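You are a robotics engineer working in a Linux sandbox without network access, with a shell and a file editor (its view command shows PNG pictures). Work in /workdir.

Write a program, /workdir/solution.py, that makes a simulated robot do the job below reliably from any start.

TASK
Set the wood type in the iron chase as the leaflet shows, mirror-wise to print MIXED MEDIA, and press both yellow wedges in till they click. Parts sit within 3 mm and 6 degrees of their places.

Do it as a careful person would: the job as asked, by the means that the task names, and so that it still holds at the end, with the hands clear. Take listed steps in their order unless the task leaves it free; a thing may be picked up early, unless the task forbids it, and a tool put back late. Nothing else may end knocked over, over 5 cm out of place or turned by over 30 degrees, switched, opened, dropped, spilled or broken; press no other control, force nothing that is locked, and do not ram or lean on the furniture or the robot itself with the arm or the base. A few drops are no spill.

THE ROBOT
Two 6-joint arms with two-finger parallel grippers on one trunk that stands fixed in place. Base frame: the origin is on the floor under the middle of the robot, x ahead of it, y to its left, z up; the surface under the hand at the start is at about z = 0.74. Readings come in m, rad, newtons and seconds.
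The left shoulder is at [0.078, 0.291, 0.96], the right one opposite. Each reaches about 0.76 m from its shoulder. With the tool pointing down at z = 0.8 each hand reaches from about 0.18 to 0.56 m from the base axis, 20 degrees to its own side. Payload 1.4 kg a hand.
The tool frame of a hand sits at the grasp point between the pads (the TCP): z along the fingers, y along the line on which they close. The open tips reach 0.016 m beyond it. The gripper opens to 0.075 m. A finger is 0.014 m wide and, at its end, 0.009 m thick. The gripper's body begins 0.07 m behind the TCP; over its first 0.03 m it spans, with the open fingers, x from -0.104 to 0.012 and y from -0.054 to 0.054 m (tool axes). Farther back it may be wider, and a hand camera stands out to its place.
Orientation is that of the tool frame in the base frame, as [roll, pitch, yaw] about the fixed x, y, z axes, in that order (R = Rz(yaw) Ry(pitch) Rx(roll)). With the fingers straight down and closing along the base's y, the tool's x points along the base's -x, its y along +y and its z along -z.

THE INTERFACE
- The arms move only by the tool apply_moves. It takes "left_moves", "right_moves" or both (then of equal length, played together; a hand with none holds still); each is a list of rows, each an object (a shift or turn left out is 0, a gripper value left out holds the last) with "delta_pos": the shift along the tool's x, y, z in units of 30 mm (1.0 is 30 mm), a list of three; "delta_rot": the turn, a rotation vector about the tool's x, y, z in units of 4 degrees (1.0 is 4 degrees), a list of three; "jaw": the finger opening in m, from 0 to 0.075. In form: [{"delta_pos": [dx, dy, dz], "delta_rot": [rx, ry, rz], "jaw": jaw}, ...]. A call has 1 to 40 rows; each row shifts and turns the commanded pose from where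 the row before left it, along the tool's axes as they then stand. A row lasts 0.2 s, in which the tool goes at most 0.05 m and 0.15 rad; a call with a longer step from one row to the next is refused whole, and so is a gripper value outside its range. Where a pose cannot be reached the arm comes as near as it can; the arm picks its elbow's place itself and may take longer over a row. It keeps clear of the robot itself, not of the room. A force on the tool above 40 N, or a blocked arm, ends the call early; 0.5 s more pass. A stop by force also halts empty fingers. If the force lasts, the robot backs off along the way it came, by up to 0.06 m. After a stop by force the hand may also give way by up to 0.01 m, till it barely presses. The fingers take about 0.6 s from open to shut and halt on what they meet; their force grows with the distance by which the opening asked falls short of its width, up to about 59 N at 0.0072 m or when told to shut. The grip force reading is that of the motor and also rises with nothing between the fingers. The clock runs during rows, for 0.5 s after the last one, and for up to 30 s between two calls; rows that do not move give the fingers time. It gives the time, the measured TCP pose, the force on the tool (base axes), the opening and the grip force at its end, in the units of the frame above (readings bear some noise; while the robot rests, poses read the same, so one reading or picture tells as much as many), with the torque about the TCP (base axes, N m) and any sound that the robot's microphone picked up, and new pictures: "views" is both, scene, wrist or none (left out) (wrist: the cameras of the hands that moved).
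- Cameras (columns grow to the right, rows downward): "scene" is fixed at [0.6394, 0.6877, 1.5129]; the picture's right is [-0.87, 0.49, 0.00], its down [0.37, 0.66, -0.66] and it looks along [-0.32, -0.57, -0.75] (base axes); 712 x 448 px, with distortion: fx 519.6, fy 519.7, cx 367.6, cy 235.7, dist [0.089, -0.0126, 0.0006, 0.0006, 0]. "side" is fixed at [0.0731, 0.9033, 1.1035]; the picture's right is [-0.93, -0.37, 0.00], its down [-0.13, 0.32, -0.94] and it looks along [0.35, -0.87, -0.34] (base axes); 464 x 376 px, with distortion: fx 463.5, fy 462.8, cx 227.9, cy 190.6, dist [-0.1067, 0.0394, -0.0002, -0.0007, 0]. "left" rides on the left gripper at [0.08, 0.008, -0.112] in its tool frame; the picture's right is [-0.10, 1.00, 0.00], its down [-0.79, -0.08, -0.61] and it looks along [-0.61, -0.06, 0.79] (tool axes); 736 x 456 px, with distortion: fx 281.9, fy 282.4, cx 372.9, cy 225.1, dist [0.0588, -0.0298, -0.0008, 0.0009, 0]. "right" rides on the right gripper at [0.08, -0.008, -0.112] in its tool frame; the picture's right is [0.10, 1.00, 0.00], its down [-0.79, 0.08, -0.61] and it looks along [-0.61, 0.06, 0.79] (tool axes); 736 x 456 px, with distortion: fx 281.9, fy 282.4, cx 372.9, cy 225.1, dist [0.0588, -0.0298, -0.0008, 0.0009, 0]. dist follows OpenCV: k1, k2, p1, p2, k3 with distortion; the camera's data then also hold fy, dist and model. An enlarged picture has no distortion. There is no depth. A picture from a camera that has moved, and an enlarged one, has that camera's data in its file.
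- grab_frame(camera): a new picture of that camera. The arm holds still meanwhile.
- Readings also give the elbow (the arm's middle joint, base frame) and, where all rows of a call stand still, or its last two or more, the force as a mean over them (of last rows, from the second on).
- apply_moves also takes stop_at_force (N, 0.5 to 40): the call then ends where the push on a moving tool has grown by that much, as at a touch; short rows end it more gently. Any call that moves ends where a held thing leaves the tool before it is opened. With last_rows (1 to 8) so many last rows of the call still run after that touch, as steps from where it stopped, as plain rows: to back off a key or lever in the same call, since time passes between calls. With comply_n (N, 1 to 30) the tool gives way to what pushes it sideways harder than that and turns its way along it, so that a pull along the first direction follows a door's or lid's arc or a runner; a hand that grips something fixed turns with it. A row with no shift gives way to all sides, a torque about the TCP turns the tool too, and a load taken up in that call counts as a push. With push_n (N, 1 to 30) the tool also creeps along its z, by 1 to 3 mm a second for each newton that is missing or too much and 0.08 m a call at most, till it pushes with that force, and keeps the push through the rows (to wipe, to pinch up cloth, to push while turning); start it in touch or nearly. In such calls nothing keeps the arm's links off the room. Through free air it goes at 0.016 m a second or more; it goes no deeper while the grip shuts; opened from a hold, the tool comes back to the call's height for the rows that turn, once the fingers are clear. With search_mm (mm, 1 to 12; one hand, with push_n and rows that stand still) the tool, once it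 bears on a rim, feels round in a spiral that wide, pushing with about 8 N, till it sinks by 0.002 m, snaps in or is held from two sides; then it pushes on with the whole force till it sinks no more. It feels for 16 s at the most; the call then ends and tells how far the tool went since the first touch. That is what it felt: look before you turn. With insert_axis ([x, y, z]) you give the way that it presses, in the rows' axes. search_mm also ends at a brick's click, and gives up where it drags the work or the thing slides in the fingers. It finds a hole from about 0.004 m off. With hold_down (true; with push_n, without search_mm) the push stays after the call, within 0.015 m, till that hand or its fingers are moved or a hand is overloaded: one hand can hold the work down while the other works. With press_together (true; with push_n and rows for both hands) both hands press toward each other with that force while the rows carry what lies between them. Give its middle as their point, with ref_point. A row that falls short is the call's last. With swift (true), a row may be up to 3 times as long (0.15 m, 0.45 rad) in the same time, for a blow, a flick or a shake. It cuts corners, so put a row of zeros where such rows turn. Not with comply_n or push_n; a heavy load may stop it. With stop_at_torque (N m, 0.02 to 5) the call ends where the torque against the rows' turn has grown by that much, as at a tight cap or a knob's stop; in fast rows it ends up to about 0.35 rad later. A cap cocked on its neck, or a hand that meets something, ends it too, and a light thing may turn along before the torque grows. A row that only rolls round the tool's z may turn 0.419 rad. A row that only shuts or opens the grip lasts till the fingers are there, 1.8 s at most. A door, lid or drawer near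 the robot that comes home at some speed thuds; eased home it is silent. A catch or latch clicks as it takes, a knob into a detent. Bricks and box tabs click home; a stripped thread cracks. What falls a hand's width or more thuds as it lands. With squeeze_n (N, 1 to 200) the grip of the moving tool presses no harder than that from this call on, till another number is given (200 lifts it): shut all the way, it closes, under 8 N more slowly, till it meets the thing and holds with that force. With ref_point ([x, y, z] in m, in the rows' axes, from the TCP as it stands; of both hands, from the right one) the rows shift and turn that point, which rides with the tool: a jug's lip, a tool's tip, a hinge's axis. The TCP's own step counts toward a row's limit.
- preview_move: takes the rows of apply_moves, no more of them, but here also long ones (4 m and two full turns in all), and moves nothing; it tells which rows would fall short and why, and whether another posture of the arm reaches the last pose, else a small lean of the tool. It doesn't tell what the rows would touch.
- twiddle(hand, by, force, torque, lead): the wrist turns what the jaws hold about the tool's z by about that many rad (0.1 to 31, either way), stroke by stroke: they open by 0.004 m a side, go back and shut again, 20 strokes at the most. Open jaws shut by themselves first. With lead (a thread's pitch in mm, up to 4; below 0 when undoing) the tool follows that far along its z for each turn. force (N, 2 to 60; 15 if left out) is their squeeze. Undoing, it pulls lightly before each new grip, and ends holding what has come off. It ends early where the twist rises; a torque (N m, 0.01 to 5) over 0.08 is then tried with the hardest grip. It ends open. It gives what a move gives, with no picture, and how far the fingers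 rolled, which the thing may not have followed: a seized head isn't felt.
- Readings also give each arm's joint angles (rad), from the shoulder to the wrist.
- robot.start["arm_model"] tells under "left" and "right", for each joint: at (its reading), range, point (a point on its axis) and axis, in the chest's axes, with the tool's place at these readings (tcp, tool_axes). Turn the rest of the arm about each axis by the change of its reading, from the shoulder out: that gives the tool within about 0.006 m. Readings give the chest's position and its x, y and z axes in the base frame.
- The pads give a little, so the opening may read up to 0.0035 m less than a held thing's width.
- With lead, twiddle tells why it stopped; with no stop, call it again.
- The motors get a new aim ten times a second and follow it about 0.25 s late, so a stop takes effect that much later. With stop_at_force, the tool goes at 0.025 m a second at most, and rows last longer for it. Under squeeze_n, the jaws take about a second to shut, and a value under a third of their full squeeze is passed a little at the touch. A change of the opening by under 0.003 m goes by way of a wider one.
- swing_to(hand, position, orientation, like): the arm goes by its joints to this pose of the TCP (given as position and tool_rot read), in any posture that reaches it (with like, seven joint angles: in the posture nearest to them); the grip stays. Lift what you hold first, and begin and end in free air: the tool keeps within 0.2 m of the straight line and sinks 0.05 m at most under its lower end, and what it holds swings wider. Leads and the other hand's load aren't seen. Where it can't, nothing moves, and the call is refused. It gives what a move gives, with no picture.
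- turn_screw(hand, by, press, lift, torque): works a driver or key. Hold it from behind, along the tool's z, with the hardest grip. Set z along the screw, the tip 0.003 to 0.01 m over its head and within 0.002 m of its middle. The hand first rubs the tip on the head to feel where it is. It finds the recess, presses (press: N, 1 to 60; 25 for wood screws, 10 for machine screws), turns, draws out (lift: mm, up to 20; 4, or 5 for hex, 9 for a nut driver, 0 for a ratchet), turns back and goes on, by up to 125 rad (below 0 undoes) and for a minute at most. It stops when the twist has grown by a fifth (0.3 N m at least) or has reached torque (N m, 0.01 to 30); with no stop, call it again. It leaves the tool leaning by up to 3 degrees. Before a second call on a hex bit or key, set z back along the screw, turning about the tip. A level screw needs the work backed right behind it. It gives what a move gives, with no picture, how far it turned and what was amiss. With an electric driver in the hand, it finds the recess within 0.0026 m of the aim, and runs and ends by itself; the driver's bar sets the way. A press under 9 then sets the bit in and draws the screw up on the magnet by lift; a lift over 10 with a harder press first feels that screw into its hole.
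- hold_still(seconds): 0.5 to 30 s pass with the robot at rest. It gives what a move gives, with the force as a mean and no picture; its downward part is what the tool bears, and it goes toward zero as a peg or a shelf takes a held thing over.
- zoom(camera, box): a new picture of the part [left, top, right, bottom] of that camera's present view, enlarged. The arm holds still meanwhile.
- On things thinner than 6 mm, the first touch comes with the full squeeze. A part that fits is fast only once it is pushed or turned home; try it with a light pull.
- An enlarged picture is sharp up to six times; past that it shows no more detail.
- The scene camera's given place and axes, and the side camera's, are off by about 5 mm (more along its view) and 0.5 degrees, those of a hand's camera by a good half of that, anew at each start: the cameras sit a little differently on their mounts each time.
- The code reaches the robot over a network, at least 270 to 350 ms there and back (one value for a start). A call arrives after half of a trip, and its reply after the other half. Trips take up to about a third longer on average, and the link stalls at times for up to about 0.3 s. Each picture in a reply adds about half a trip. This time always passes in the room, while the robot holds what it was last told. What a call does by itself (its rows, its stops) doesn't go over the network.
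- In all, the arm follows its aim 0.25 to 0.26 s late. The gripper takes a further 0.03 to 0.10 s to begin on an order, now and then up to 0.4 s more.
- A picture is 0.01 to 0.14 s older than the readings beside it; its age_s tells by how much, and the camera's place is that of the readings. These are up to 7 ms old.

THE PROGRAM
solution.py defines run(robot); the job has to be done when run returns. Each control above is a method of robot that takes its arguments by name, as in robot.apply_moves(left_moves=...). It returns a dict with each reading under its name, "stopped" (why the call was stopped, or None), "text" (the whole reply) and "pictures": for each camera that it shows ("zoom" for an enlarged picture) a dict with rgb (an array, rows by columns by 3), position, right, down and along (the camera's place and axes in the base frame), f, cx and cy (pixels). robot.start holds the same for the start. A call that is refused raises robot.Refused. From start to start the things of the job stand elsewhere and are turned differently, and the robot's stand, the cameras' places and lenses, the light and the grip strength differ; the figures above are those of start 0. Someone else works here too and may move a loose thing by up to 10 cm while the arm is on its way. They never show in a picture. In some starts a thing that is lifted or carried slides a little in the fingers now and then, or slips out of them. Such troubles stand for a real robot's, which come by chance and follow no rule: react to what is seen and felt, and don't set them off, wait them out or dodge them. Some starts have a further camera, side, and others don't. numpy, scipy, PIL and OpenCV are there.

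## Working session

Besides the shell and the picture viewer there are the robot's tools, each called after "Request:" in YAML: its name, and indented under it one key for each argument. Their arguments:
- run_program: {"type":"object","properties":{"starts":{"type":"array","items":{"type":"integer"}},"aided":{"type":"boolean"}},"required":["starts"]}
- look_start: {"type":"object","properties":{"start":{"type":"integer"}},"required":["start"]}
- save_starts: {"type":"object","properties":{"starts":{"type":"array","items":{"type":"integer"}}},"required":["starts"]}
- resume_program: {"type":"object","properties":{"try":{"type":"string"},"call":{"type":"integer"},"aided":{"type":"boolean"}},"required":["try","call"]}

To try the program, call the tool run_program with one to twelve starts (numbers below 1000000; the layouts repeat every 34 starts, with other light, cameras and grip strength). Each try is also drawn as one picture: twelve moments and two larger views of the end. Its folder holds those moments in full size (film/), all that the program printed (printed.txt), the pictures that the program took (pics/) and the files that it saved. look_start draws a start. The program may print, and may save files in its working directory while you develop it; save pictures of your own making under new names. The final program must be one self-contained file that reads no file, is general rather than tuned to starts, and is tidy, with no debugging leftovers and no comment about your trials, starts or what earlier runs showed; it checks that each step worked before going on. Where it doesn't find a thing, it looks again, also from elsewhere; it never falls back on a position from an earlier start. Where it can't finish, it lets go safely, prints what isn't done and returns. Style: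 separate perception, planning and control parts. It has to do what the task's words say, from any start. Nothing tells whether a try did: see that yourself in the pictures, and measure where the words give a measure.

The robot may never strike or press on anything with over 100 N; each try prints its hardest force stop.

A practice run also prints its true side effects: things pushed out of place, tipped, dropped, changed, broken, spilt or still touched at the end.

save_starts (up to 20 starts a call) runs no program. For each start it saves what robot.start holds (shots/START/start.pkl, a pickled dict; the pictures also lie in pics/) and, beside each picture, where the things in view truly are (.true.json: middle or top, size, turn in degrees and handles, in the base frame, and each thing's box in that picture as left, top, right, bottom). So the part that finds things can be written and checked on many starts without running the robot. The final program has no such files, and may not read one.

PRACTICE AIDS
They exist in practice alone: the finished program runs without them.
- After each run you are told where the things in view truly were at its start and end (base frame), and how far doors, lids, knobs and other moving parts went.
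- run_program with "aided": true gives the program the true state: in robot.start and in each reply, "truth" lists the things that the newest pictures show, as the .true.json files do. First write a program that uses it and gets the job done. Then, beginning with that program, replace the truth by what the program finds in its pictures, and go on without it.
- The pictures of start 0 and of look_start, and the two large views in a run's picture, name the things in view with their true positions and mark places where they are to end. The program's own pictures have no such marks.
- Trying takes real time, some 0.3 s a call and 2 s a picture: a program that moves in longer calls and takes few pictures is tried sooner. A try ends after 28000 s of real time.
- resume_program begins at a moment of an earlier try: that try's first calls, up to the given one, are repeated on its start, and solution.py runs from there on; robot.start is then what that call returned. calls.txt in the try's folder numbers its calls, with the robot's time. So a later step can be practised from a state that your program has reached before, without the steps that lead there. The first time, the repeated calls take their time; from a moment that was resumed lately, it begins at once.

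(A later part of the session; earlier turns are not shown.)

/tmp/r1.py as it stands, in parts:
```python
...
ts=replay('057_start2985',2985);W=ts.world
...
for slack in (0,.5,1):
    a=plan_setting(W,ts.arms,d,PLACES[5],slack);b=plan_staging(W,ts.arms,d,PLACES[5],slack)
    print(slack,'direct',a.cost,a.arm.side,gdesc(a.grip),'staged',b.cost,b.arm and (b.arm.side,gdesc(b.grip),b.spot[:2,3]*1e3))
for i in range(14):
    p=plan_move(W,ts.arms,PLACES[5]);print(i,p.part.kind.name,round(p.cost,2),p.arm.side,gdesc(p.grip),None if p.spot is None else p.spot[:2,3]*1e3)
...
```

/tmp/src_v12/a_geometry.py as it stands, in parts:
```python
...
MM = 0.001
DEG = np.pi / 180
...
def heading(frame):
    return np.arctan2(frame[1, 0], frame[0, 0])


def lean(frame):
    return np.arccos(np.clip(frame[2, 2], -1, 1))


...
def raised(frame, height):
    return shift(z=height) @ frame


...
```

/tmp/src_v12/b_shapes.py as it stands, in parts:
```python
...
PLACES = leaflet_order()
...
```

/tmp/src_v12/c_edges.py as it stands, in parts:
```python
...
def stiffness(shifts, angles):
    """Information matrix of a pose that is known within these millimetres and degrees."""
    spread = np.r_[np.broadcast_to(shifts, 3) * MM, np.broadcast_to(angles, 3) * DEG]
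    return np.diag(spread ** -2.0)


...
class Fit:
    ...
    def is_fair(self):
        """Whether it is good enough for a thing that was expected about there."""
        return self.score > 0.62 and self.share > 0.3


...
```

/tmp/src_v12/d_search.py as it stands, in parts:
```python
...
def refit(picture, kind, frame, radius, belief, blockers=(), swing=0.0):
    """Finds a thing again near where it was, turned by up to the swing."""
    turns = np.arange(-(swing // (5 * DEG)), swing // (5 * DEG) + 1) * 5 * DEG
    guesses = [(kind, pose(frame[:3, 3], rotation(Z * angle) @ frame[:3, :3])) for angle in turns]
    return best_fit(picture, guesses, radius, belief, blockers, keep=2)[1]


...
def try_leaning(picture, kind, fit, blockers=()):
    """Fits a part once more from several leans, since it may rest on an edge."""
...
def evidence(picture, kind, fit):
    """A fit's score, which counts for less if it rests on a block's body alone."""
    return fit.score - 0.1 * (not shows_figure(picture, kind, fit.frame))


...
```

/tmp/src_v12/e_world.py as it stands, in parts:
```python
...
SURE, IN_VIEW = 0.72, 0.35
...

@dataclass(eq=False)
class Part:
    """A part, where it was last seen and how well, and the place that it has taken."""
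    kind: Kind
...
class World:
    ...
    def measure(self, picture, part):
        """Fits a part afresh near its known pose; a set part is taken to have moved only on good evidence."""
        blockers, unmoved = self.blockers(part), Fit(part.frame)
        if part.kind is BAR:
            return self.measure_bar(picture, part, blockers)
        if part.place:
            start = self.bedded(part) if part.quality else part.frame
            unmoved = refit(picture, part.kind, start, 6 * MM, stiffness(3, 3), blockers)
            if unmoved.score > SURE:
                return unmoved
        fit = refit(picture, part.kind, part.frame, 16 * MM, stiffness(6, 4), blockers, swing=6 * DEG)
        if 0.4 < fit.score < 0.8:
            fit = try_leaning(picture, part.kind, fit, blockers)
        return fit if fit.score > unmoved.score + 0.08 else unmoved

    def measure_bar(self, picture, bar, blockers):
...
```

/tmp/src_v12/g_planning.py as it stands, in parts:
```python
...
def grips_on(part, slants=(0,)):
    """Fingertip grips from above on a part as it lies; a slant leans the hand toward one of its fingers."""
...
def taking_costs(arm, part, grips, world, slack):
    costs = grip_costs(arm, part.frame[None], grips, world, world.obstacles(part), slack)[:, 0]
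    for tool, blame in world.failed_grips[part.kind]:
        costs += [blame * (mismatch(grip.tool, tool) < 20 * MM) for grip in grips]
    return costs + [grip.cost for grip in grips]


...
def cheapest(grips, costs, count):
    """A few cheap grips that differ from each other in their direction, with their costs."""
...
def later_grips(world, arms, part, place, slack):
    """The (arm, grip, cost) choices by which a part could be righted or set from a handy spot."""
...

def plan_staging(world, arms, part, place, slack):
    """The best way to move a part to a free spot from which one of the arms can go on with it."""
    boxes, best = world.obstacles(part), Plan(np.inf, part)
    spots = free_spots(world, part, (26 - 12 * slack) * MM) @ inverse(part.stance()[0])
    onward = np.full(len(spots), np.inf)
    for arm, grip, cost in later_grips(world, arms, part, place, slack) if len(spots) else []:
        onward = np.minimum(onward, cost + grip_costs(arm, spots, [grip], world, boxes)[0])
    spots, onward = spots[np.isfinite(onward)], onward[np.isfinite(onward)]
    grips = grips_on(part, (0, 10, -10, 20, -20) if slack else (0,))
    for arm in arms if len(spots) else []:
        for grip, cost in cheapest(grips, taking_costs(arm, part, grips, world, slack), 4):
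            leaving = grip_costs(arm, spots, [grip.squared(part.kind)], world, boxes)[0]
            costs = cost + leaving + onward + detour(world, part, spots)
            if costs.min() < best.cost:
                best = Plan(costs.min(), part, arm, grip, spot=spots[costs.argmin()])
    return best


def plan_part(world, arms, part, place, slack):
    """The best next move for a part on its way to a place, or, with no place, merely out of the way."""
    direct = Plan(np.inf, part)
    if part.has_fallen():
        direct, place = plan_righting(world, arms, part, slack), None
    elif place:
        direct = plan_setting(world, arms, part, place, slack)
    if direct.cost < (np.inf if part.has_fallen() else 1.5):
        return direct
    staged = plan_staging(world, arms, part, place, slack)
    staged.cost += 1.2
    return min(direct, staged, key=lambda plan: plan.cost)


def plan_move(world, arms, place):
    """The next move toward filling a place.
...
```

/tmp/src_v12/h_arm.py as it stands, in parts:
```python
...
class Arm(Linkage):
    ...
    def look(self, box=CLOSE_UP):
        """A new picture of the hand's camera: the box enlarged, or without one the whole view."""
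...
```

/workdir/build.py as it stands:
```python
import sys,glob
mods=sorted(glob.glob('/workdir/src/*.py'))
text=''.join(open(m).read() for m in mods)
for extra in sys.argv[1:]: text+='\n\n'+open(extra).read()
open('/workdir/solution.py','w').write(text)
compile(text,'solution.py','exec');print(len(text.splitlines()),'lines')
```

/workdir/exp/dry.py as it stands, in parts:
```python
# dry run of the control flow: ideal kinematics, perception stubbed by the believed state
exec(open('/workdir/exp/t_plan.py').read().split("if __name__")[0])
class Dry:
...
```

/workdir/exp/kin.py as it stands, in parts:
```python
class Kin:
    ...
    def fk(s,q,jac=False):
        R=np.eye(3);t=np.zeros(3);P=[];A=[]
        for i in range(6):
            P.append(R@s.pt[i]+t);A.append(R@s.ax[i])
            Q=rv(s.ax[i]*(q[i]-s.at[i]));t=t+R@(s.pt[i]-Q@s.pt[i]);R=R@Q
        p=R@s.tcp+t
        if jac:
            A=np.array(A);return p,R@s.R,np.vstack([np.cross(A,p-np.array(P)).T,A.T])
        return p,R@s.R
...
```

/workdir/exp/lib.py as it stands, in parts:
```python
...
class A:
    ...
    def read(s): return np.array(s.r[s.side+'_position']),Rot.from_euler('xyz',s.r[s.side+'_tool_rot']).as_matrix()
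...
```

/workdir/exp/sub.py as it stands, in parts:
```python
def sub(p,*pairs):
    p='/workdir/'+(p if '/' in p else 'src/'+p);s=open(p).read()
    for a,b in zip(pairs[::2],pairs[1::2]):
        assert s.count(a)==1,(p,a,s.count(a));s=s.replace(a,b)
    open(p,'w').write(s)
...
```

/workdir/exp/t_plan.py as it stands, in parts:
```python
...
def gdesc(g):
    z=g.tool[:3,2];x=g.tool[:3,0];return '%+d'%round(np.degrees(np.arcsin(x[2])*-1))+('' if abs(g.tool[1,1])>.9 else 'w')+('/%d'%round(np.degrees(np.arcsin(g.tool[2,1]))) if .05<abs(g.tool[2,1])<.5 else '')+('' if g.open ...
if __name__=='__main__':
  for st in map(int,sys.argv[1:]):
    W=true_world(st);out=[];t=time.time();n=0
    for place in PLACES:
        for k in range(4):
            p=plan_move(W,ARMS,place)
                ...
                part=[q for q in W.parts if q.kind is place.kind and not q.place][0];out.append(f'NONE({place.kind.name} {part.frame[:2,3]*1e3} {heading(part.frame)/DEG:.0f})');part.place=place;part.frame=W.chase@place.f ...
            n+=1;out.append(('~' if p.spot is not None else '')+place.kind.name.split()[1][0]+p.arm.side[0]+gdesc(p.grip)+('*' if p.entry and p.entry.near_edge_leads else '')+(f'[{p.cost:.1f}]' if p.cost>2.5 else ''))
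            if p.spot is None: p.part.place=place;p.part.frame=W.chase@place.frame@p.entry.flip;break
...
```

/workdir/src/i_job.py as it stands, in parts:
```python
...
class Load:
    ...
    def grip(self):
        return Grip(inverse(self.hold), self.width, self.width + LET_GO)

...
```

View /tmp/a.png

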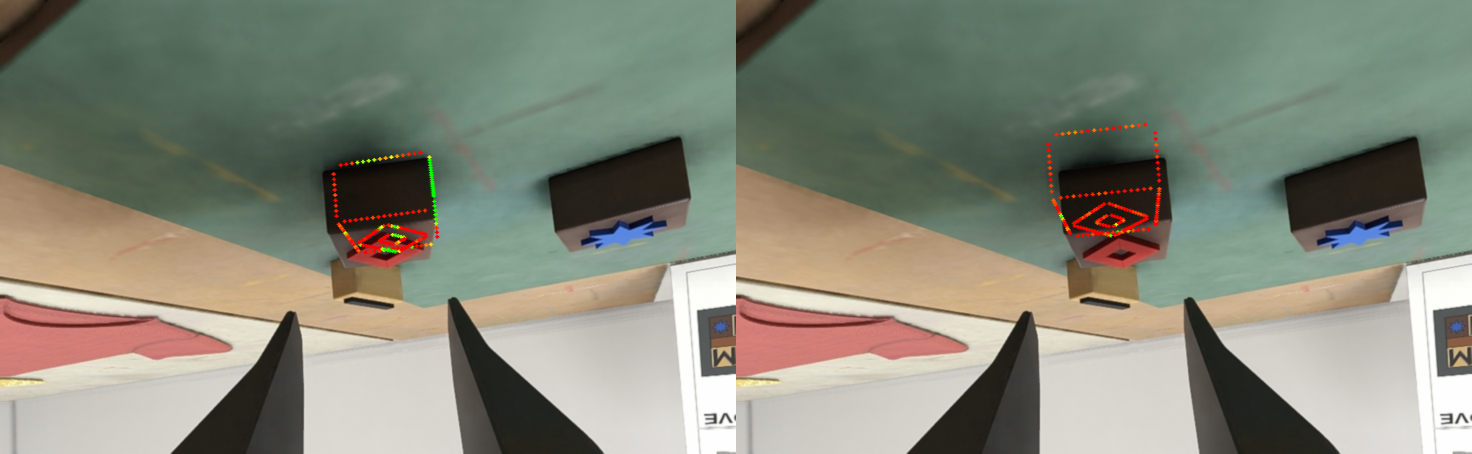

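```bash
cd /workdir && export OMP_NUM_THREADS=1 OPENBLAS_NUM_THREADS=1 && cp -r src /tmp/src_v13 && nproc && cat > /tmp/e1.py <<'EOF'
exec(open('/workdir/exp/sub.py').read())
sub('e_world.py','''        """Fits a part afresh near its known pose; a set part is taken to have moved only on good evidence."""
''','''        """Fits a part afresh near its known pose; a set part is taken to have moved only on good evidence.

        A loose part is also sought higher and lower, since an arm that reaches far misjudges its own height.
        """
''','''        fit = refit(picture, part.kind, part.frame, 16 * MM, stiffness(6, 4), blockers, swing=6 * DEG)
        if 0.4 < fit.score < 0.8:
            fit = try_leaning(picture, part.kind, fit, blockers)
        return fit if fit.score > unmoved.score + 0.08 else unmoved
''','''        fits = (refit(picture, part.kind, raised(part.frame, height), 16 * MM, stiffness(6, 4), blockers, swing=6 * DEG)
                for height in (0, 14 * MM, -14 * MM))
        fit = next(fits)
        if 0.4 < fit.score < 0.8:
            fit = try_leaning(picture, part.kind, fit, blockers)
        if not part.place and not fit.is_fair():
            fit = next((other for other in fits if other.score > SURE), fit)
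        return fit if fit.score > unmoved.score + 0.08 else unmoved
''')
sub('g_planning.py','''def plan_staging(world, arms, part, place, slack):
    """The best way to move a part to a free spot from which one of the arms can go on with it."""
''','''def plan_staging(world, arms, part, later, slack):
    """The best way to move a part to a free spot at which it can be taken by one of the later choices."""
''','''    for arm, grip, cost in later_grips(world, arms, part, place, slack) if len(spots) else []:
''','''    for arm, grip, cost in later if len(spots) else []:
''','''def plan_part(world, arms, part, place, slack):
''','''def plan_passing(world, arms, part, later, slack):
    """The best way to bring a part nearer to the arm that is to go on with it, if that arm can hardly take it."""
    receiver, _, onward = min(later, key=lambda choice: choice[2])
    grips = grips_on(part)
    worthwhile = taking_costs(receiver, part, grips, world, slack).min() - REGRIP
    if worthwhile > 0.5:
        handy = cheapest(grips, np.array([grip.cost for grip in grips]), 20)
        plan = plan_staging(world, arms, part, [(receiver, grip, cost) for grip, cost in handy], slack)
        if plan.cost < worthwhile:
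            plan.cost += onward + 2.5 * REGRIP
            return plan
    return Plan(np.inf, part)


def plan_part(world, arms, part, place, slack):
''','''    staged = plan_staging(world, arms, part, place, slack)
    staged.cost += 1.2
    return min(direct, staged, key=lambda plan: plan.cost)
''','''    later = later_grips(world, arms, part, place, slack)
    staged = plan_staging(world, arms, part, later, slack)
    staged.cost += REGRIP
    best = min(direct, staged, key=lambda plan: plan.cost)
    if place and later and best.cost > 3 * REGRIP:
        return min(best, plan_passing(world, arms, part, later, slack), key=lambda plan: plan.cost)
    return best
''','''@dataclass
class Plan:
''','''REGRIP = 1.2


@dataclass
class Plan:
''')
EOF
python3 /tmp/e1.py && python3 - <<'EOF'
s=open('/tmp/r1.py').read()
s=s.replace("b=plan_staging(W,ts.arms,d,PLACES[5],slack)","L=later_grips(W,ts.arms,d,PLACES[5],slack);b=plan_staging(W,ts.arms,d,L,slack);t=time.time();c=plan_passing(W,ts.arms,d,L,slack);print('passing',c.cost,c.arm and (c.arm.side,gdesc(c.grip),c.spot[:2,3]*1e3),time.time()-t)")
s=s[:s.index('for i in range(14)')]+'''
for i in range(85,112,2):
    p=ts.look(i,'left',.056);f=W.measure(p,d);print(i,'flat %.2f %.2f'%(f.score,f.share),f.frame[:3,3]*1e3,lean(f.frame)/DEG,heading(f.frame)/DEG)
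for i in range(5):
    p=plan_move(W,ts.arms,PLACES[5]);print(i,p.part.kind.name,round(p.cost,2),p.arm.side,gdesc(p.grip),None if p.spot is None else p.spot[:2,3]*1e3)
    if p.spot is None: break
    p.part.frame=p.spot
'''
open('/tmp/r1.py','w').write(s.replace('range(85,112,2)','range(85,106,2)'))
EOF
time python3 /tmp/r1.py
```

```text
1
offsets [array([ 2.9,  0.9, -1. ,  4. ,  1.4,  1.2]), array([ 2.4,  1. , -2.1, -2.1, -0.5,  5.6])] mat [532.5 122.5] 2.5 leaf [700. 135. 746.] chase [477.4 120.2 745.1]
from above 0.8785624329499468 1.0 [ 492.3 -199.9  741.6]
flat 0.8263325321864552 1.0 [ 493.2 -197.4  754.5] 1.1715175252076782 1.0
passing 4.3385775374794395 ('right', '+0', array([ 428.8, -162.3])) 0.6623907089233398
0 direct inf left -35n staged 3.778597323022265 ('left', '+50w', array([478.9, 295.3]))
passing 4.123833473702785 ('right', '+0w', array([ 427.3, -127.3])) 0.8556859493255615
0.5 direct inf left -35n staged 3.5698072844169686 ('left', '+50w', array([478.9, 295.3]))
passing 4.123833473702785 ('right', '+0w', array([ 427.3, -127.3])) 0.7640576362609863
1 direct inf left -35n staged 3.3886446158373635 ('left', '+50w', array([478.9, 295.3]))
85 flat 0.83 1.00 [ 493.2 -197.4  754.5] 0.9200300373940624 -111.01276164708656
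87 flat 0.83 1.00 [ 493.  -197.6  754.5] 0.8571908553136527 -110.92892590785546
89 flat 0.83 1.00 [ 493.1 -197.8  754.4] 0.9582112763736136 -111.09868899944456
91 flat 0.82 1.00 [ 492.9 -197.3  754.1] 0.874468118813659 -110.89773067992624
93 flat 0.82 1.00 [ 492.9 -197.7  754.2] 0.8522801681730835 -110.92477072142808
95 flat 0.83 1.00 [ 492.7 -197.7  754.5] 0.8762480372436021 -110.9353527966625
97 flat 0.83 1.00 [ 492.7 -197.6  754.5] 0.868511650948244 -110.93325141105679
99 flat 0.83 1.00 [ 493.4 -197.2  754.4] 0.9207497032275712 -110.86380406123145
101 flat 0.82 1.00 [ 493.2 -197.3  754.1] 0.8658636229082344 -110.9486625803444
103 flat 0.83 1.00 [ 493.2 -197.7  754.4] 0.9343231412579079 -111.01866776807525
105 flat 0.83 1.00 [ 493.  -197.9  754.5] 0.903252097235131 -110.99332829730267
0 red diamond 4.34 right +0 [ 428.8 -162.3]
1 red diamond 2.73 left +30w [443.9 293.8]
2 red diamond 0.0 left +0 None
real	0m34.820s
user	0m34.509s
sys	0m0.236s
```

View /tmp/a.png

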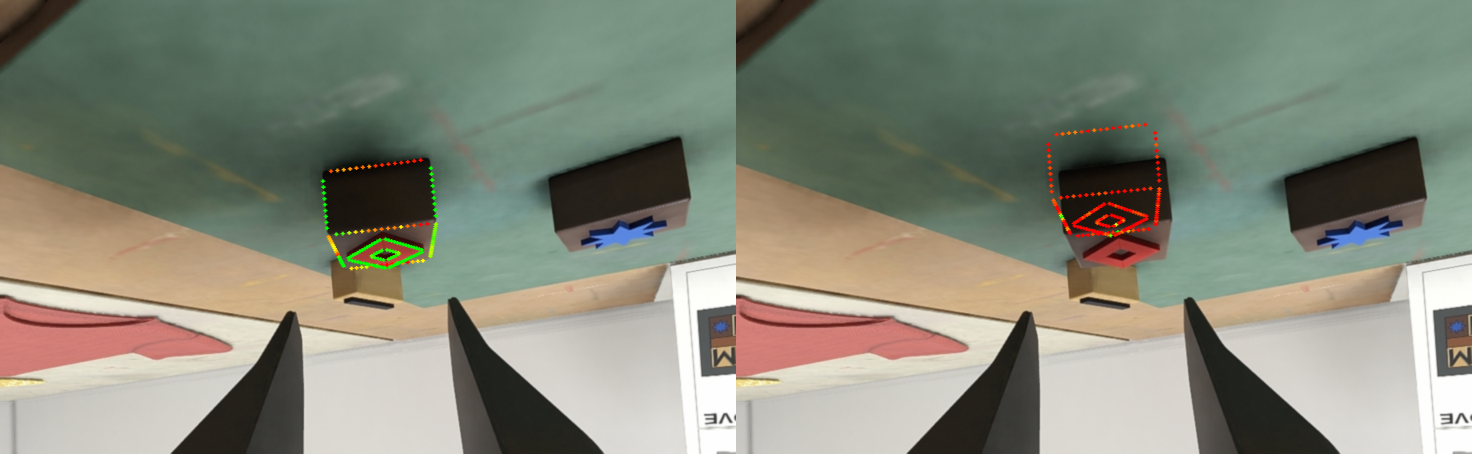

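```bash
cd /workdir && export OMP_NUM_THREADS=1 OPENBLAS_NUM_THREADS=1 && python3 - <<'EOF'
s=open('/workdir/exp/t_plan.py').read()
s=s.replace("if __name__=='__main__':\n","if __name__=='__main__':\n  _pp=plan_passing\n  def plan_passing(*a):\n    p=_pp(*a);p.passed=True;return p\n").replace("('~' if p.spot is not None else '')","('PASS' if hasattr(p,'passed') else '')+('~' if p.spot is not None else '')").replace("range(4)","range(6)")
open('/workdir/exp/t_plan.py','w').write(s)
EOF
time timeout 570 python3 exp/t_plan.py $(seq 0 33)
```

```text
0 16 7s Ml+5 Ir+5 Xl+0 Er+15 Dl+0 dr+25 bl+25 sr+0 Ml+0 ~Er+15w El+0 Dl+15 Ir+20 Al+0 wl+20 wr+25
1 19 11s Ml+5 Ir+0 Xl-5n ~Er+0 Er+10 Dl+0 dr+25 bl-10 sr+10 ~Ml+0w Ml+0 ~Er+20 Er+5 Dl+5 Il+0 ~Al+15 Al+0 wl+0 wr+25
2 19 10s Mr-15 Ir+0 Xl+25 Er+5 Dl+15 dr+15 bl+25 sr+0 ~Ml+0 Ml+20 ~Er+20w Er+0 ~Dl+0w Dl+10 Ir+10 Al+0 wl+20 ~wr+20w wr+15
3 17 10s Ml+0 Il+5 Xl-5n Er+0 Dl+10 dr+20 bl+15 sr+0 Ml-15 ~Er+0 Er+0 ~Dl+0 Dl+0 Ir+0 Al+0 wr+0 wl+0
4 22 17s Ml+0 Ir+5 Xl+0 ~El+10 El+0 ~Dl+0 Dl+0 dr+0 ~bl-5/-10[3.1] bl+0 sl+5 Ml+0 ~Er+20w Er+10 ~Dl-10w Dl+10 Ir+30 ~Al+20w Al+15 wr+0 ~wl+50wn[6.9] wr+0
5 16 8s Ml+0 Ir+0 Xl+0 Er+10 Dl+0 dr+25 bl+15 sl+0 ~Ml+0w Ml+0 Er+5 Dl-10n Ir+25 Al+5 wl-10 wr+25
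6 19 12s ~Ml+0w Ml+25 Ir+0 Xr+5 Er+10 Dl+5 dr+25 ~bl-25[3.4] bl+5 sr+20 ~Ml+0 Ml+15 Er+10 Dl+10 ~Ir+45w[4.4] Ir+15 Al+25 wl+30 wr+20
7 19 9s Ml+25 Il+20 Xl+20 El+5 Dl+5 ~dr+30[2.6] dl+0 bl+15 sl+30 ~Ml+0w Ml+20 ~Er+0 El+15 ~Dl+25w Dl+10 Il+30 Al+5 wl+5 wl+35
8 17 12s Ml+0 Ir+5 Xl+15n Er+10 Dl+0 dl-15 br+5 sr+0 Ml+0 ~El-10w El+0 ~Dl+0 Dl+0 Ir+20 Al-5 wl+15 wr+30
9 19 12s Mr-5 Ir+0 Xl+10 ~Er-5 Er+0 Dl+0 dr+0 br+10 sr+0 ~Ml-15w[3.3] Ml+5 ~Er-5 Er+0 Dl+0 ~Ir-15w Ir+0 Al+0 wr+5 wl+5
10 23 18s ~Ml+30[3.0] Mr+25 ~Ir+30w[3.5] Ir+25 ~Xl+40w[3.8] Xl+25 Er+35 Dl+15 ~dr+15[2.9] dl+35 bl+15 ~sr+40w[3.9] sr+15 ~Mr+45[4.8] Ml+20 Er+35 Dl-20 ~Il+40w[3.6] Il+5 Al+0 wl-5 ~wr+0[2.7] wl+30
11 17 8s Ml+0 Ir+10 Xl+0 El+0 Dl+5 dr+35 bl+15 sr+15 Ml+0 ~Er+25w[2.7] El+0 Dl-15 Il-15 ~Al+20w Al+0 wl+0 wr+30
12 18 9s Ml+15 Ir+0 Xl+0 Er+10 Dl+0 ~dl+15w dl+0 bl+5 sr+0 ~Ml+0 Ml+0 ~Er+0 Er+5 Dl+10 Ir+15 Al+20 wl+10 wr+25
13 18 12s Ml+20 Ir+15 Xl+10 Er+20 Dl+0 dr+35 br+10 sr+5 ~Ml+35w[2.9] Ml+5 Er+15 Dl+0 Ir+25 Al+0 ~wr+0 wl-10 ~wr+30w[3.0] wl-15
14 16 6s Ml+0 Ir+0 Xl+0 Er+0 Dl+0 dr+0 bl+30 sr+0 Ml+0 Er+25 ~Dr+30[3.1] Dr+0 Ir+0 Al+5 wr+5 wl+10
15 18 7s ~Ml+0w[2.8] Ml+35 Ir+0 Xl+25 Er+0 Dl+15 ~dr+25w dr+0 bl+30 sr+0 ~Ml+15[2.5] Ml+25 Er+5 Dl+10 Ir+0 Al+5 wr+15 wl+0
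16 20 12s ~Mr+5w Mr+0 Ir+5 Xl+20 Er+25 Dl+5 dl+10 ~bl+35[3.5] br+0 sr+15 ~Ml+15w Ml+15 ~El+40[3.5] Er+5 ~Dl+15 Dl+5 Ir+20 Al+0 wl+5 wr+25
17 21 18s Ml+30 Ir+25 Xl+35 ~Er+0[2.6] El+25 Dl+15 dl+5 ~bl-9/-20[4.5] bl+5 sr+15 ~Ml-5 Ml+20 ~Er+35[3.8] El+30 Dl+10 ~Ir+45[4.9] Il+5 Al-10 wl-5 ~wl+25w[2.6] wl-5
18 22 17s Ml-5 Il+5 Xl+5 ~Er+0 El+0 Dl+0n dl+15 ~bl+0/20[4.1] bl+0 sl+25 ~Ml+20w Ml+0 ~Er+40w[3.3] El+0 ~Dl+30 Dl+0 ~Il+45[4.3] Il+0 Al+0 wl+0 ~wr-5w wl+0
19 20 16s Ml+30 Il+30 Xl+15 ~Er+10 El-15 Dl-5 ~dr+0 dl-10 bl+35 sr+35 ~Ml+0w Ml+10 El+35[2.7] Dl+0 ~Ir+25[3.1] Il+20 Al+35 wl-5 ~wr+0w wl-15
20 18 11s ~Ml+0w Ml+20 Ir+10 Xl+10 Er+20 Dl+0 dr+30 br+30 sr+20 ~Ml+25w Ml+5 ~Er+10 Er+15 Dl+0 Ir+25 Al+15 wl+0 wr+30
21 20 11s ~Ml+25w Ml+10 Il+5 Xl+0 Er+30 Dl+0 ~dr+10w[2.8] dl+30 ~br+40[5.4] br+20 sr+15 ~Ml+25 Ml+0 Er+30 Dl-15 Il+20 Al+0 wl+10 ~wr+0 wl+15
22 15 12s Ml+10 Ir+0 Xl+0 Er+10 Dl+0 dr+25 br+30 sr+10 Ml+5 Er+0 Dr+10 Ir+30 Al+0 wl+15 wr+20
23 21 25s Ml+25n Ir+20 Xl+15 ~El+30 El+10 Dl+10 ~dr+0w dl-5 NONE(spacing bar [654. -13.] 90) ~sr+45[5.1] sr+10 ~Ml+15w Ml+10 ~Er+30w[3.1] Er+25 ~Dl+35w[3.1] Dl+0 Ir+30 ~Al+15 Al+0 wl+0 wr+35*[3.4]
24 17 10s Ml+0 Ir+5 Xl+0 Er+15 Dl-20 dr+25 bl+15 sl+0n Ml+5 ~Er+0 El+0 ~Dl+5w Dl+0 Il+5 Al+0 wl-5 wr+25
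25 22 15s Ml+10 Il+15 Xl+0 ~El+40[3.2] El+0 Dl+5 PASS~dr+45w[7.4] dl+30 ~bl-15/-10[3.9] bl+0 sl+30 Ml-5 ~Er+0w[2.6] El+25 ~Dl+35w[2.9] Dl+0 PASS~Ir+0w[4.4] ~Il+20w Il+0 Al+15 wl+20 wl+35
26 17 11s Ml+5 Ir+15 Xl+0 Er+25 Dl-15 dr+35 bl+5 sr+5 ~Ml+0 Ml+0 ~Er+0w El+0 Dl-10 Il-5 Al+0 wl+0 wr+35
27 23 16s Ml+25 Ir+35 Xl-15 ~El+35w[3.0] El+10 Dl-5 PASS~dr+0w[4.3] ~dl+30w[2.6] dl+0 ~bl+39/10[5.6] bl+0 sr+25 ~Ml+0w Ml+10 ~Er+35w[4.5] Er+35 Dl+30 ~Ir+15w[3.0] Il+30 ~Al+25w Al+0 wl+0 wl+20
28 22 15s ~Ml+0w Mr-10 Ir+20 ~Xl+15[2.5] Xr+25 ~Er+0 Er+30 ~Dl+0[2.8] Dr+35 dl+35 ~br+34/-10[5.6] br+25 sr+10 Ml+35*[3.1] ~Er+20w[2.6] Er+20 ~Dl+0w[2.6] Dr+25 Ir+30 Al+30 wl-20*[2.5] wr+35
29 22 12s Ml+10 Il+20 Xl+0 ~El+20 El+0 Dl+0 dl+15 ~br+40[4.2] bl+0 ~sr+0 sl+10 Ml+20 ~Er+20w El+0 ~Dl+20w Dl+0 ~Ir+0 Il+0 ~Al+0w Al+0 wl+0 wl+25
30 17 19s Ml+0 Ir+20 Xl+5 ~Er+0w El+0 Dl+0 dr+15 bl+10 sr-15n ~Ml+0w Ml+0 El-5 Dl+5 Il-5[2.8] Al+0 wr+25 wl+20
31 16 7s Mr+0 Ir+0 Xr-10 Er+0 Dl+0 dr-5 bl+5 sr+0 Ml+5 Er+0 ~Dl+0 Dl+0 Ir+5 Al+0 wr+5 wl-5Traceback (most recent call last):
  File "/workdir/exp/t_plan.py", line 18, in <module>
    W=true_world(st);out=[];t=time.time();n=0
  File "/workdir/exp/t_plan.py", line 4, in true_world
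    TH=true_things(st);C=[f for k,f,_ in TH if k is CHASE][0];pts=np.array([f[:2,3] for k,f,_ in TH])
                         ~~~~~~~~~~~~~~~~~~~~~~~~~~~~~~~~~^^^
IndexError: list index out of range

real	6m35.964s
user	6m35.756s
sys	0m0.068s
```

```bash
cd /workdir && export OMP_NUM_THREADS=1 OPENBLAS_NUM_THREADS=1 && ls shots/32 shots/33 2>&1 | head -3; diff -r /tmp/src_v13 src; python3 build.py && python3 exp/dry.py 27 && awk 'length>120' solution.py | wc -l && cp solution.py /tmp/solution_v14.py && cp -r src /tmp/src_v14
```

```text
ls: cannot access 'shots/32': No such file or directory
ls: cannot access 'shots/33': No such file or directory
diff -r /tmp/src_v13/e_world.py src/e_world.py
225c225,228
<         """Fits a part afresh near its known pose; a set part is taken to have moved only on good evidence."""
---
>         """Fits a part afresh near its known pose; a set part is taken to have moved only on good evidence.
> 
>         A loose part is also sought higher and lower, since an arm that reaches far misjudges its own height.
>         """
234c237,239
<         fit = refit(picture, part.kind, part.frame, 16 * MM, stiffness(6, 4), blockers, swing=6 * DEG)
---
>         fits = (refit(picture, part.kind, raised(part.frame, height), 16 * MM, stiffness(6, 4), blockers, swing=6 * DEG)
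>                 for height in (0, 14 * MM, -14 * MM))
>         fit = next(fits)
236a242,243
>         if not part.place and not fit.is_fair():
>             fit = next((other for other in fits if other.score > SURE), fit)
diff -r /tmp/src_v13/g_planning.py src/g_planning.py
272a273,275
> REGRIP = 1.2
> 
> 
346,347c349,350
< def plan_staging(world, arms, part, place, slack):
<     """The best way to move a part to a free spot from which one of the arms can go on with it."""
---
> def plan_staging(world, arms, part, later, slack):
>     """The best way to move a part to a free spot at which it can be taken by one of the later choices."""
351c354
<     for arm, grip, cost in later_grips(world, arms, part, place, slack) if len(spots) else []:
---
>     for arm, grip, cost in later if len(spots) else []:
363a367,380
> def plan_passing(world, arms, part, later, slack):
>     """The best way to bring a part nearer to the arm that is to go on with it, if that arm can hardly take it."""
>     receiver, _, onward = min(later, key=lambda choice: choice[2])
>     grips = grips_on(part)
>     worthwhile = taking_costs(receiver, part, grips, world, slack).min() - REGRIP
>     if worthwhile > 0.5:
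>         handy = cheapest(grips, np.array([grip.cost for grip in grips]), 20)
>         plan = plan_staging(world, arms, part, [(receiver, grip, cost) for grip, cost in handy], slack)
>         if plan.cost < worthwhile:
>             plan.cost += onward + 2.5 * REGRIP
>             return plan
>     return Plan(np.inf, part)
> 
> 
373,375c390,396
<     staged = plan_staging(world, arms, part, place, slack)
<     staged.cost += 1.2
<     return min(direct, staged, key=lambda plan: plan.cost)
---
>     later = later_grips(world, arms, part, place, slack)
>     staged = plan_staging(world, arms, part, later, slack)
>     staged.cost += REGRIP
>     best = min(direct, staged, key=lambda plan: plan.cost)
>     if place and later and best.cost > 3 * REGRIP:
>         return min(best, plan_passing(world, arms, part, later, slack), key=lambda plan: plan.cost)
>     return best
2430 lines
The type is set and both wedges have clicked.
27 rows 2933 calls 320 pics 182 cpu 41
0
```

Request:
run_program:
  starts: [2985,3427,3461,3459]

```text
start 2985: the program ran to its end; ended at 1177 s after 513 calls; force stops 0; side effects: none; picture: runs/059_start2985/film.png
truly, at the start (base frame, m): iron chase middle [0.482, 0.1, 0.754], turned -90.0 degrees; letter m block middle [0.361, 0.336, 0.754], turned 95.0 degrees; letter i block middle [0.534, -0.082, 0.758], turned 105.0 degrees; letter x block middle [0.531, 0.506, 0.755], turned 129.0 degrees; letter e block middle [0.358, -0.221, 0.752], turned 10.0 degrees; letter d block middle [0.628, 0.411, 0.758], turned -11.0 degrees; red diamond block middle [0.48, -0.215, 0.758], turned -114.0 degrees; blue star block middle [0.523, -0.142, 0.758], turned 3.0 degrees; letter m block middle [0.406, 0.456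, 0.758], turned -138.0 degrees; letter e block middle [0.654, -0.231, 0.758], turned 120.0 degrees; letter d block middle [0.357, 0.074, 0.754], turned -122.0 degrees; letter i block middle [0.552, -0.261, 0.758], turned -79.0 degrees; letter a block middle [0.596, 0.169, 0.758], turned 77.0 degrees; spacing bar middle [0.657, 0.036, 0.752], turned 103.0 degrees; yellow wedge middle [0.523, 0.26, 0.756], turned -64.0 degrees; yellow wedge middle [0.454, -0.07, 0.756], turned 148.0 degrees
truly, at the end (base frame, m): iron chase middle [0.483, 0.099, 0.754], turned -90.0 degrees; letter m block middle [0.512, 0.024, 0.763], turned -90.0 degrees; letter i block middle [0.512, 0.05, 0.763], turned 90.0 degrees; letter x block middle [0.512, 0.074, 0.763], turned 90.0 degrees; letter e block middle [0.512, 0.101, 0.763], turned -90.0 degrees; letter d block middle [0.453, 0.112, 0.763], turned -90.0 degrees; red diamond block middle [0.512, 0.159, 0.763], turned -90.0 degrees; blue star block middle [0.453, 0.021, 0.763], turned 90.0 degrees; letter m block middle [0.453, 0.055, 0.763], turned -90.0 degrees; letter e block middle [0.453, 0.085, 0.763], turned -90.0 degrees; letter d block middle [0.512, 0.128, 0.763], turned -90.0 degrees; letter i block middle [0.453, 0.134, 0.763], turned -90.0 degrees; letter a block middle [0.453, 0.159, 0.763], turned -90.0 degrees; spacing bar middle [0.483, 0.099, 0.757], turned 90.0 degrees; yellow wedge middle [0.512, 0.185, 0.762], turned 90.0 degrees; yellow wedge middle [0.453, 0.185, 0.762], turned 90.0 degrees
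Setback: the letter E lies otherwise than thought.
The type is set and both wedges have clicked.

start 3427: the program ran to its end; ended at 1259 s after 548 calls; force stops 0; side effects: none; picture: runs/059_start3427/film.png
truly, at the start (base frame, m): iron chase middle [0.482, 0.1, 0.754], turned -90.0 degrees; letter m block middle [0.361, 0.336, 0.754], turned 95.0 degrees; letter i block middle [0.534, -0.082, 0.758], turned 105.0 degrees; letter x block middle [0.531, 0.506, 0.755], turned 129.0 degrees; letter e block middle [0.358, -0.221, 0.752], turned 10.0 degrees; letter d block middle [0.628, 0.411, 0.758], turned -11.0 degrees; red diamond block middle [0.48, -0.215, 0.758], turned -114.0 degrees; blue star block middle [0.523, -0.142, 0.758], turned 3.0 degrees; letter m block middle [0.406, 0.456, 0.758], turned -138.0 degrees; letter e block middle [0.654, -0.231, 0.758], turned 120.0 degrees; letter d block middle [0.357, 0.074, 0.754], turned -122.0 degrees; letter i block middle [0.552, -0.261, 0.758], turned -79.0 degrees; letter a block middle [0.596, 0.169, 0.758], turned 77.0 degrees; spacing bar middle [0.657, 0.036, 0.752], turned 103.0 degrees; yellow wedge middle [0.523, 0.26, 0.756], turned -64.0 degrees; yellow wedge middle [0.454, -0.07, 0.756], turned 148.0 degrees
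truly, at the end (base frame, m): iron chase middle [0.483, 0.1, 0.754], turned -90.0 degrees; letter m block middle [0.512, 0.024, 0.763], turned -90.0 degrees; letter i block middle [0.512, 0.05, 0.763], turned 90.0 degrees; letter x block middle [0.512, 0.074, 0.763], turned 90.0 degrees; letter e block middle [0.512, 0.101, 0.763], turned -90.0 degrees; letter d block middle [0.453, 0.112, 0.763], turned -90.0 degrees; red diamond block middle [0.512, 0.159, 0.763], turned -90.0 degrees; blue star block middle [0.453, 0.021, 0.763], turned 90.0 degrees; letter m block middle [0.453, 0.055, 0.763], turned -90.0 degrees; letter e block middle [0.453, 0.085, 0.763], turned -90.0 degrees; letter d block middle [0.512, 0.128, 0.763], turned -90.0 degrees; letter i block middle [0.453, 0.134, 0.763], turned -90.0 degrees; letter a block middle [0.453, 0.159, 0.763], turned -90.0 degrees; spacing bar middle [0.483, 0.099, 0.757], turned 90.0 degrees; yellow wedge middle [0.512, 0.185, 0.762], turned 90.0 degrees; yellow wedge middle [0.453, 0.185, 0.762], turned 90.0 degrees
Setback: the letter E lies otherwise than thought.
Setback: the letter E is not where it was.
The type is set and both wedges have clicked.

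start 3461: the program ran to its end; ended at 1111 s after 482 calls; force stops 0; side effects: none; picture: runs/059_start3461/film.png
truly, at the start (base frame, m): iron chase middle [0.482, 0.1, 0.754], turned -90.0 degrees; letter m block middle [0.361, 0.336, 0.754], turned 95.0 degrees; letter i block middle [0.534, -0.082, 0.758], turned 105.0 degrees; letter x block middle [0.531, 0.506, 0.755], turned 129.0 degrees; letter e block middle [0.358, -0.221, 0.752], turned 10.0 degrees; letter d block middle [0.628, 0.411, 0.758], turned -11.0 degrees; red diamond block middle [0.48, -0.215, 0.758], turned -114.0 degrees; blue star block middle [0.523, -0.142, 0.758], turned 3.0 degrees; letter m block middle [0.406, 0.456, 0.758], turned -138.0 degrees; letter e block middle [0.654, -0.231, 0.758], turned 120.0 degrees; letter d block middle [0.357, 0.074, 0.754], turned -122.0 degrees; letter i block middle [0.552, -0.261, 0.758], turned -79.0 degrees; letter a block middle [0.596, 0.169, 0.758], turned 77.0 degrees; spacing bar middle [0.657, 0.036, 0.752], turned 103.0 degrees; yellow wedge middle [0.523, 0.26, 0.756], turned -64.0 degrees; yellow wedge middle [0.454, -0.07, 0.756], turned 148.0 degrees
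truly, at the end (base frame, m): iron chase middle [0.483, 0.1, 0.754], turned -90.0 degrees; letter m block middle [0.512, 0.024, 0.763], turned -90.0 degrees; letter i block middle [0.512, 0.05, 0.763], turned 90.0 degrees; letter x block middle [0.512, 0.074, 0.763], turned 90.0 degrees; letter e block middle [0.512, 0.101, 0.763], turned -90.0 degrees; letter d block middle [0.453, 0.112, 0.763], turned -90.0 degrees; red diamond block middle [0.512, 0.159, 0.763], turned -90.0 degrees; blue star block middle [0.453, 0.021, 0.763], turned 90.0 degrees; letter m block middle [0.453, 0.055, 0.763], turned -90.0 degrees; letter e block middle [0.453, 0.085, 0.763], turned -90.0 degrees; letter d block middle [0.512, 0.128, 0.763], turned -90.0 degrees; letter i block middle [0.453, 0.134, 0.763], turned -90.0 degrees; letter a block middle [0.453, 0.159, 0.763], turned -90.0 degrees; spacing bar middle [0.483, 0.099, 0.757], turned 90.0 degrees; yellow wedge middle [0.512, 0.185, 0.762], turned 90.0 degrees; yellow wedge middle [0.453, 0.185, 0.762], turned 90.0 degrees
Setback: the letter E lies otherwise than thought.
Setback: the red diamond is not where it was.
Setback: the red diamond lies otherwise than thought.
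The type is set and both wedges have clicked.

start 3459: the program ran to its end; ended at 1047 s after 454 calls; force stops 0; side effects: none; picture: runs/059_start3459/film.png
truly, at the start (base frame, m): iron chase middle [0.479, 0.166, 0.754], turned -90.0 degrees; letter m block middle [0.589, 0.337, 0.758], turned -109.0 degrees; letter i block middle [0.502, -0.162, 0.758], turned 173.0 degrees; letter x block middle [0.352, 0.165, 0.752], turned 125.0 degrees; letter e block middle [0.52, -0.106, 0.758], turned 109.0 degrees; letter d block middle [0.667, 0.405, 0.758], turned 89.0 degrees; red diamond block middle [0.681, -0.11, 0.758], turned 139.0 degrees; blue star block middle [0.442, -0.138, 0.758], turned -73.0 degrees; letter m block middle [0.434, 0.502, 0.758], turned 116.0 degrees; letter e block middle [0.541, -0.231, 0.756], turned 15.0 degrees; letter d block middle [0.51, 0.436, 0.758], turned -20.0 degrees; letter i block middle [0.568, 0.185, 0.758], turned -8.0 degrees; letter a block middle [0.534, 0.508, 0.758], turned -17.0 degrees; spacing bar middle [0.624, 0.166, 0.752], turned -88.0 degrees; yellow wedge middle [0.674, 0.305, 0.756], turned 178.0 degrees; yellow wedge middle [0.495, -0.025, 0.756], turned -26.0 degrees
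truly, at the end (base frame, m): iron chase middle [0.48, 0.165, 0.754], turned -90.0 degrees; letter m block middle [0.45, 0.121, 0.763], turned -90.0 degrees; letter i block middle [0.45, 0.2, 0.763], turned 90.0 degrees; letter x block middle [0.509, 0.14, 0.763], turned 90.0 degrees; letter e block middle [0.45, 0.151, 0.763], turned -90.0 degrees; letter d block middle [0.45, 0.178, 0.763], turned -90.0 degrees; red diamond block middle [0.509, 0.225, 0.763], turned -90.0 degrees; blue star block middle [0.45, 0.087, 0.763], turned -90.0 degrees; letter m block middle [0.509, 0.09, 0.763], turned -90.0 degrees; letter e block middle [0.509, 0.167, 0.763], turned -90.0 degrees; letter d block middle [0.509, 0.194, 0.763], turned -90.0 degrees; letter i block middle [0.509, 0.116, 0.763], turned -90.0 degrees; letter a block middle [0.45, 0.225, 0.763], turned -90.0 degrees; spacing bar middle [0.48, 0.165, 0.757], turned 89.0 degrees; yellow wedge middle [0.451, 0.251, 0.762], turned 89.0 degrees; yellow wedge middle [0.509, 0.251, 0.762], turned 91.0 degrees
The type is set and both wedges have clicked.
```

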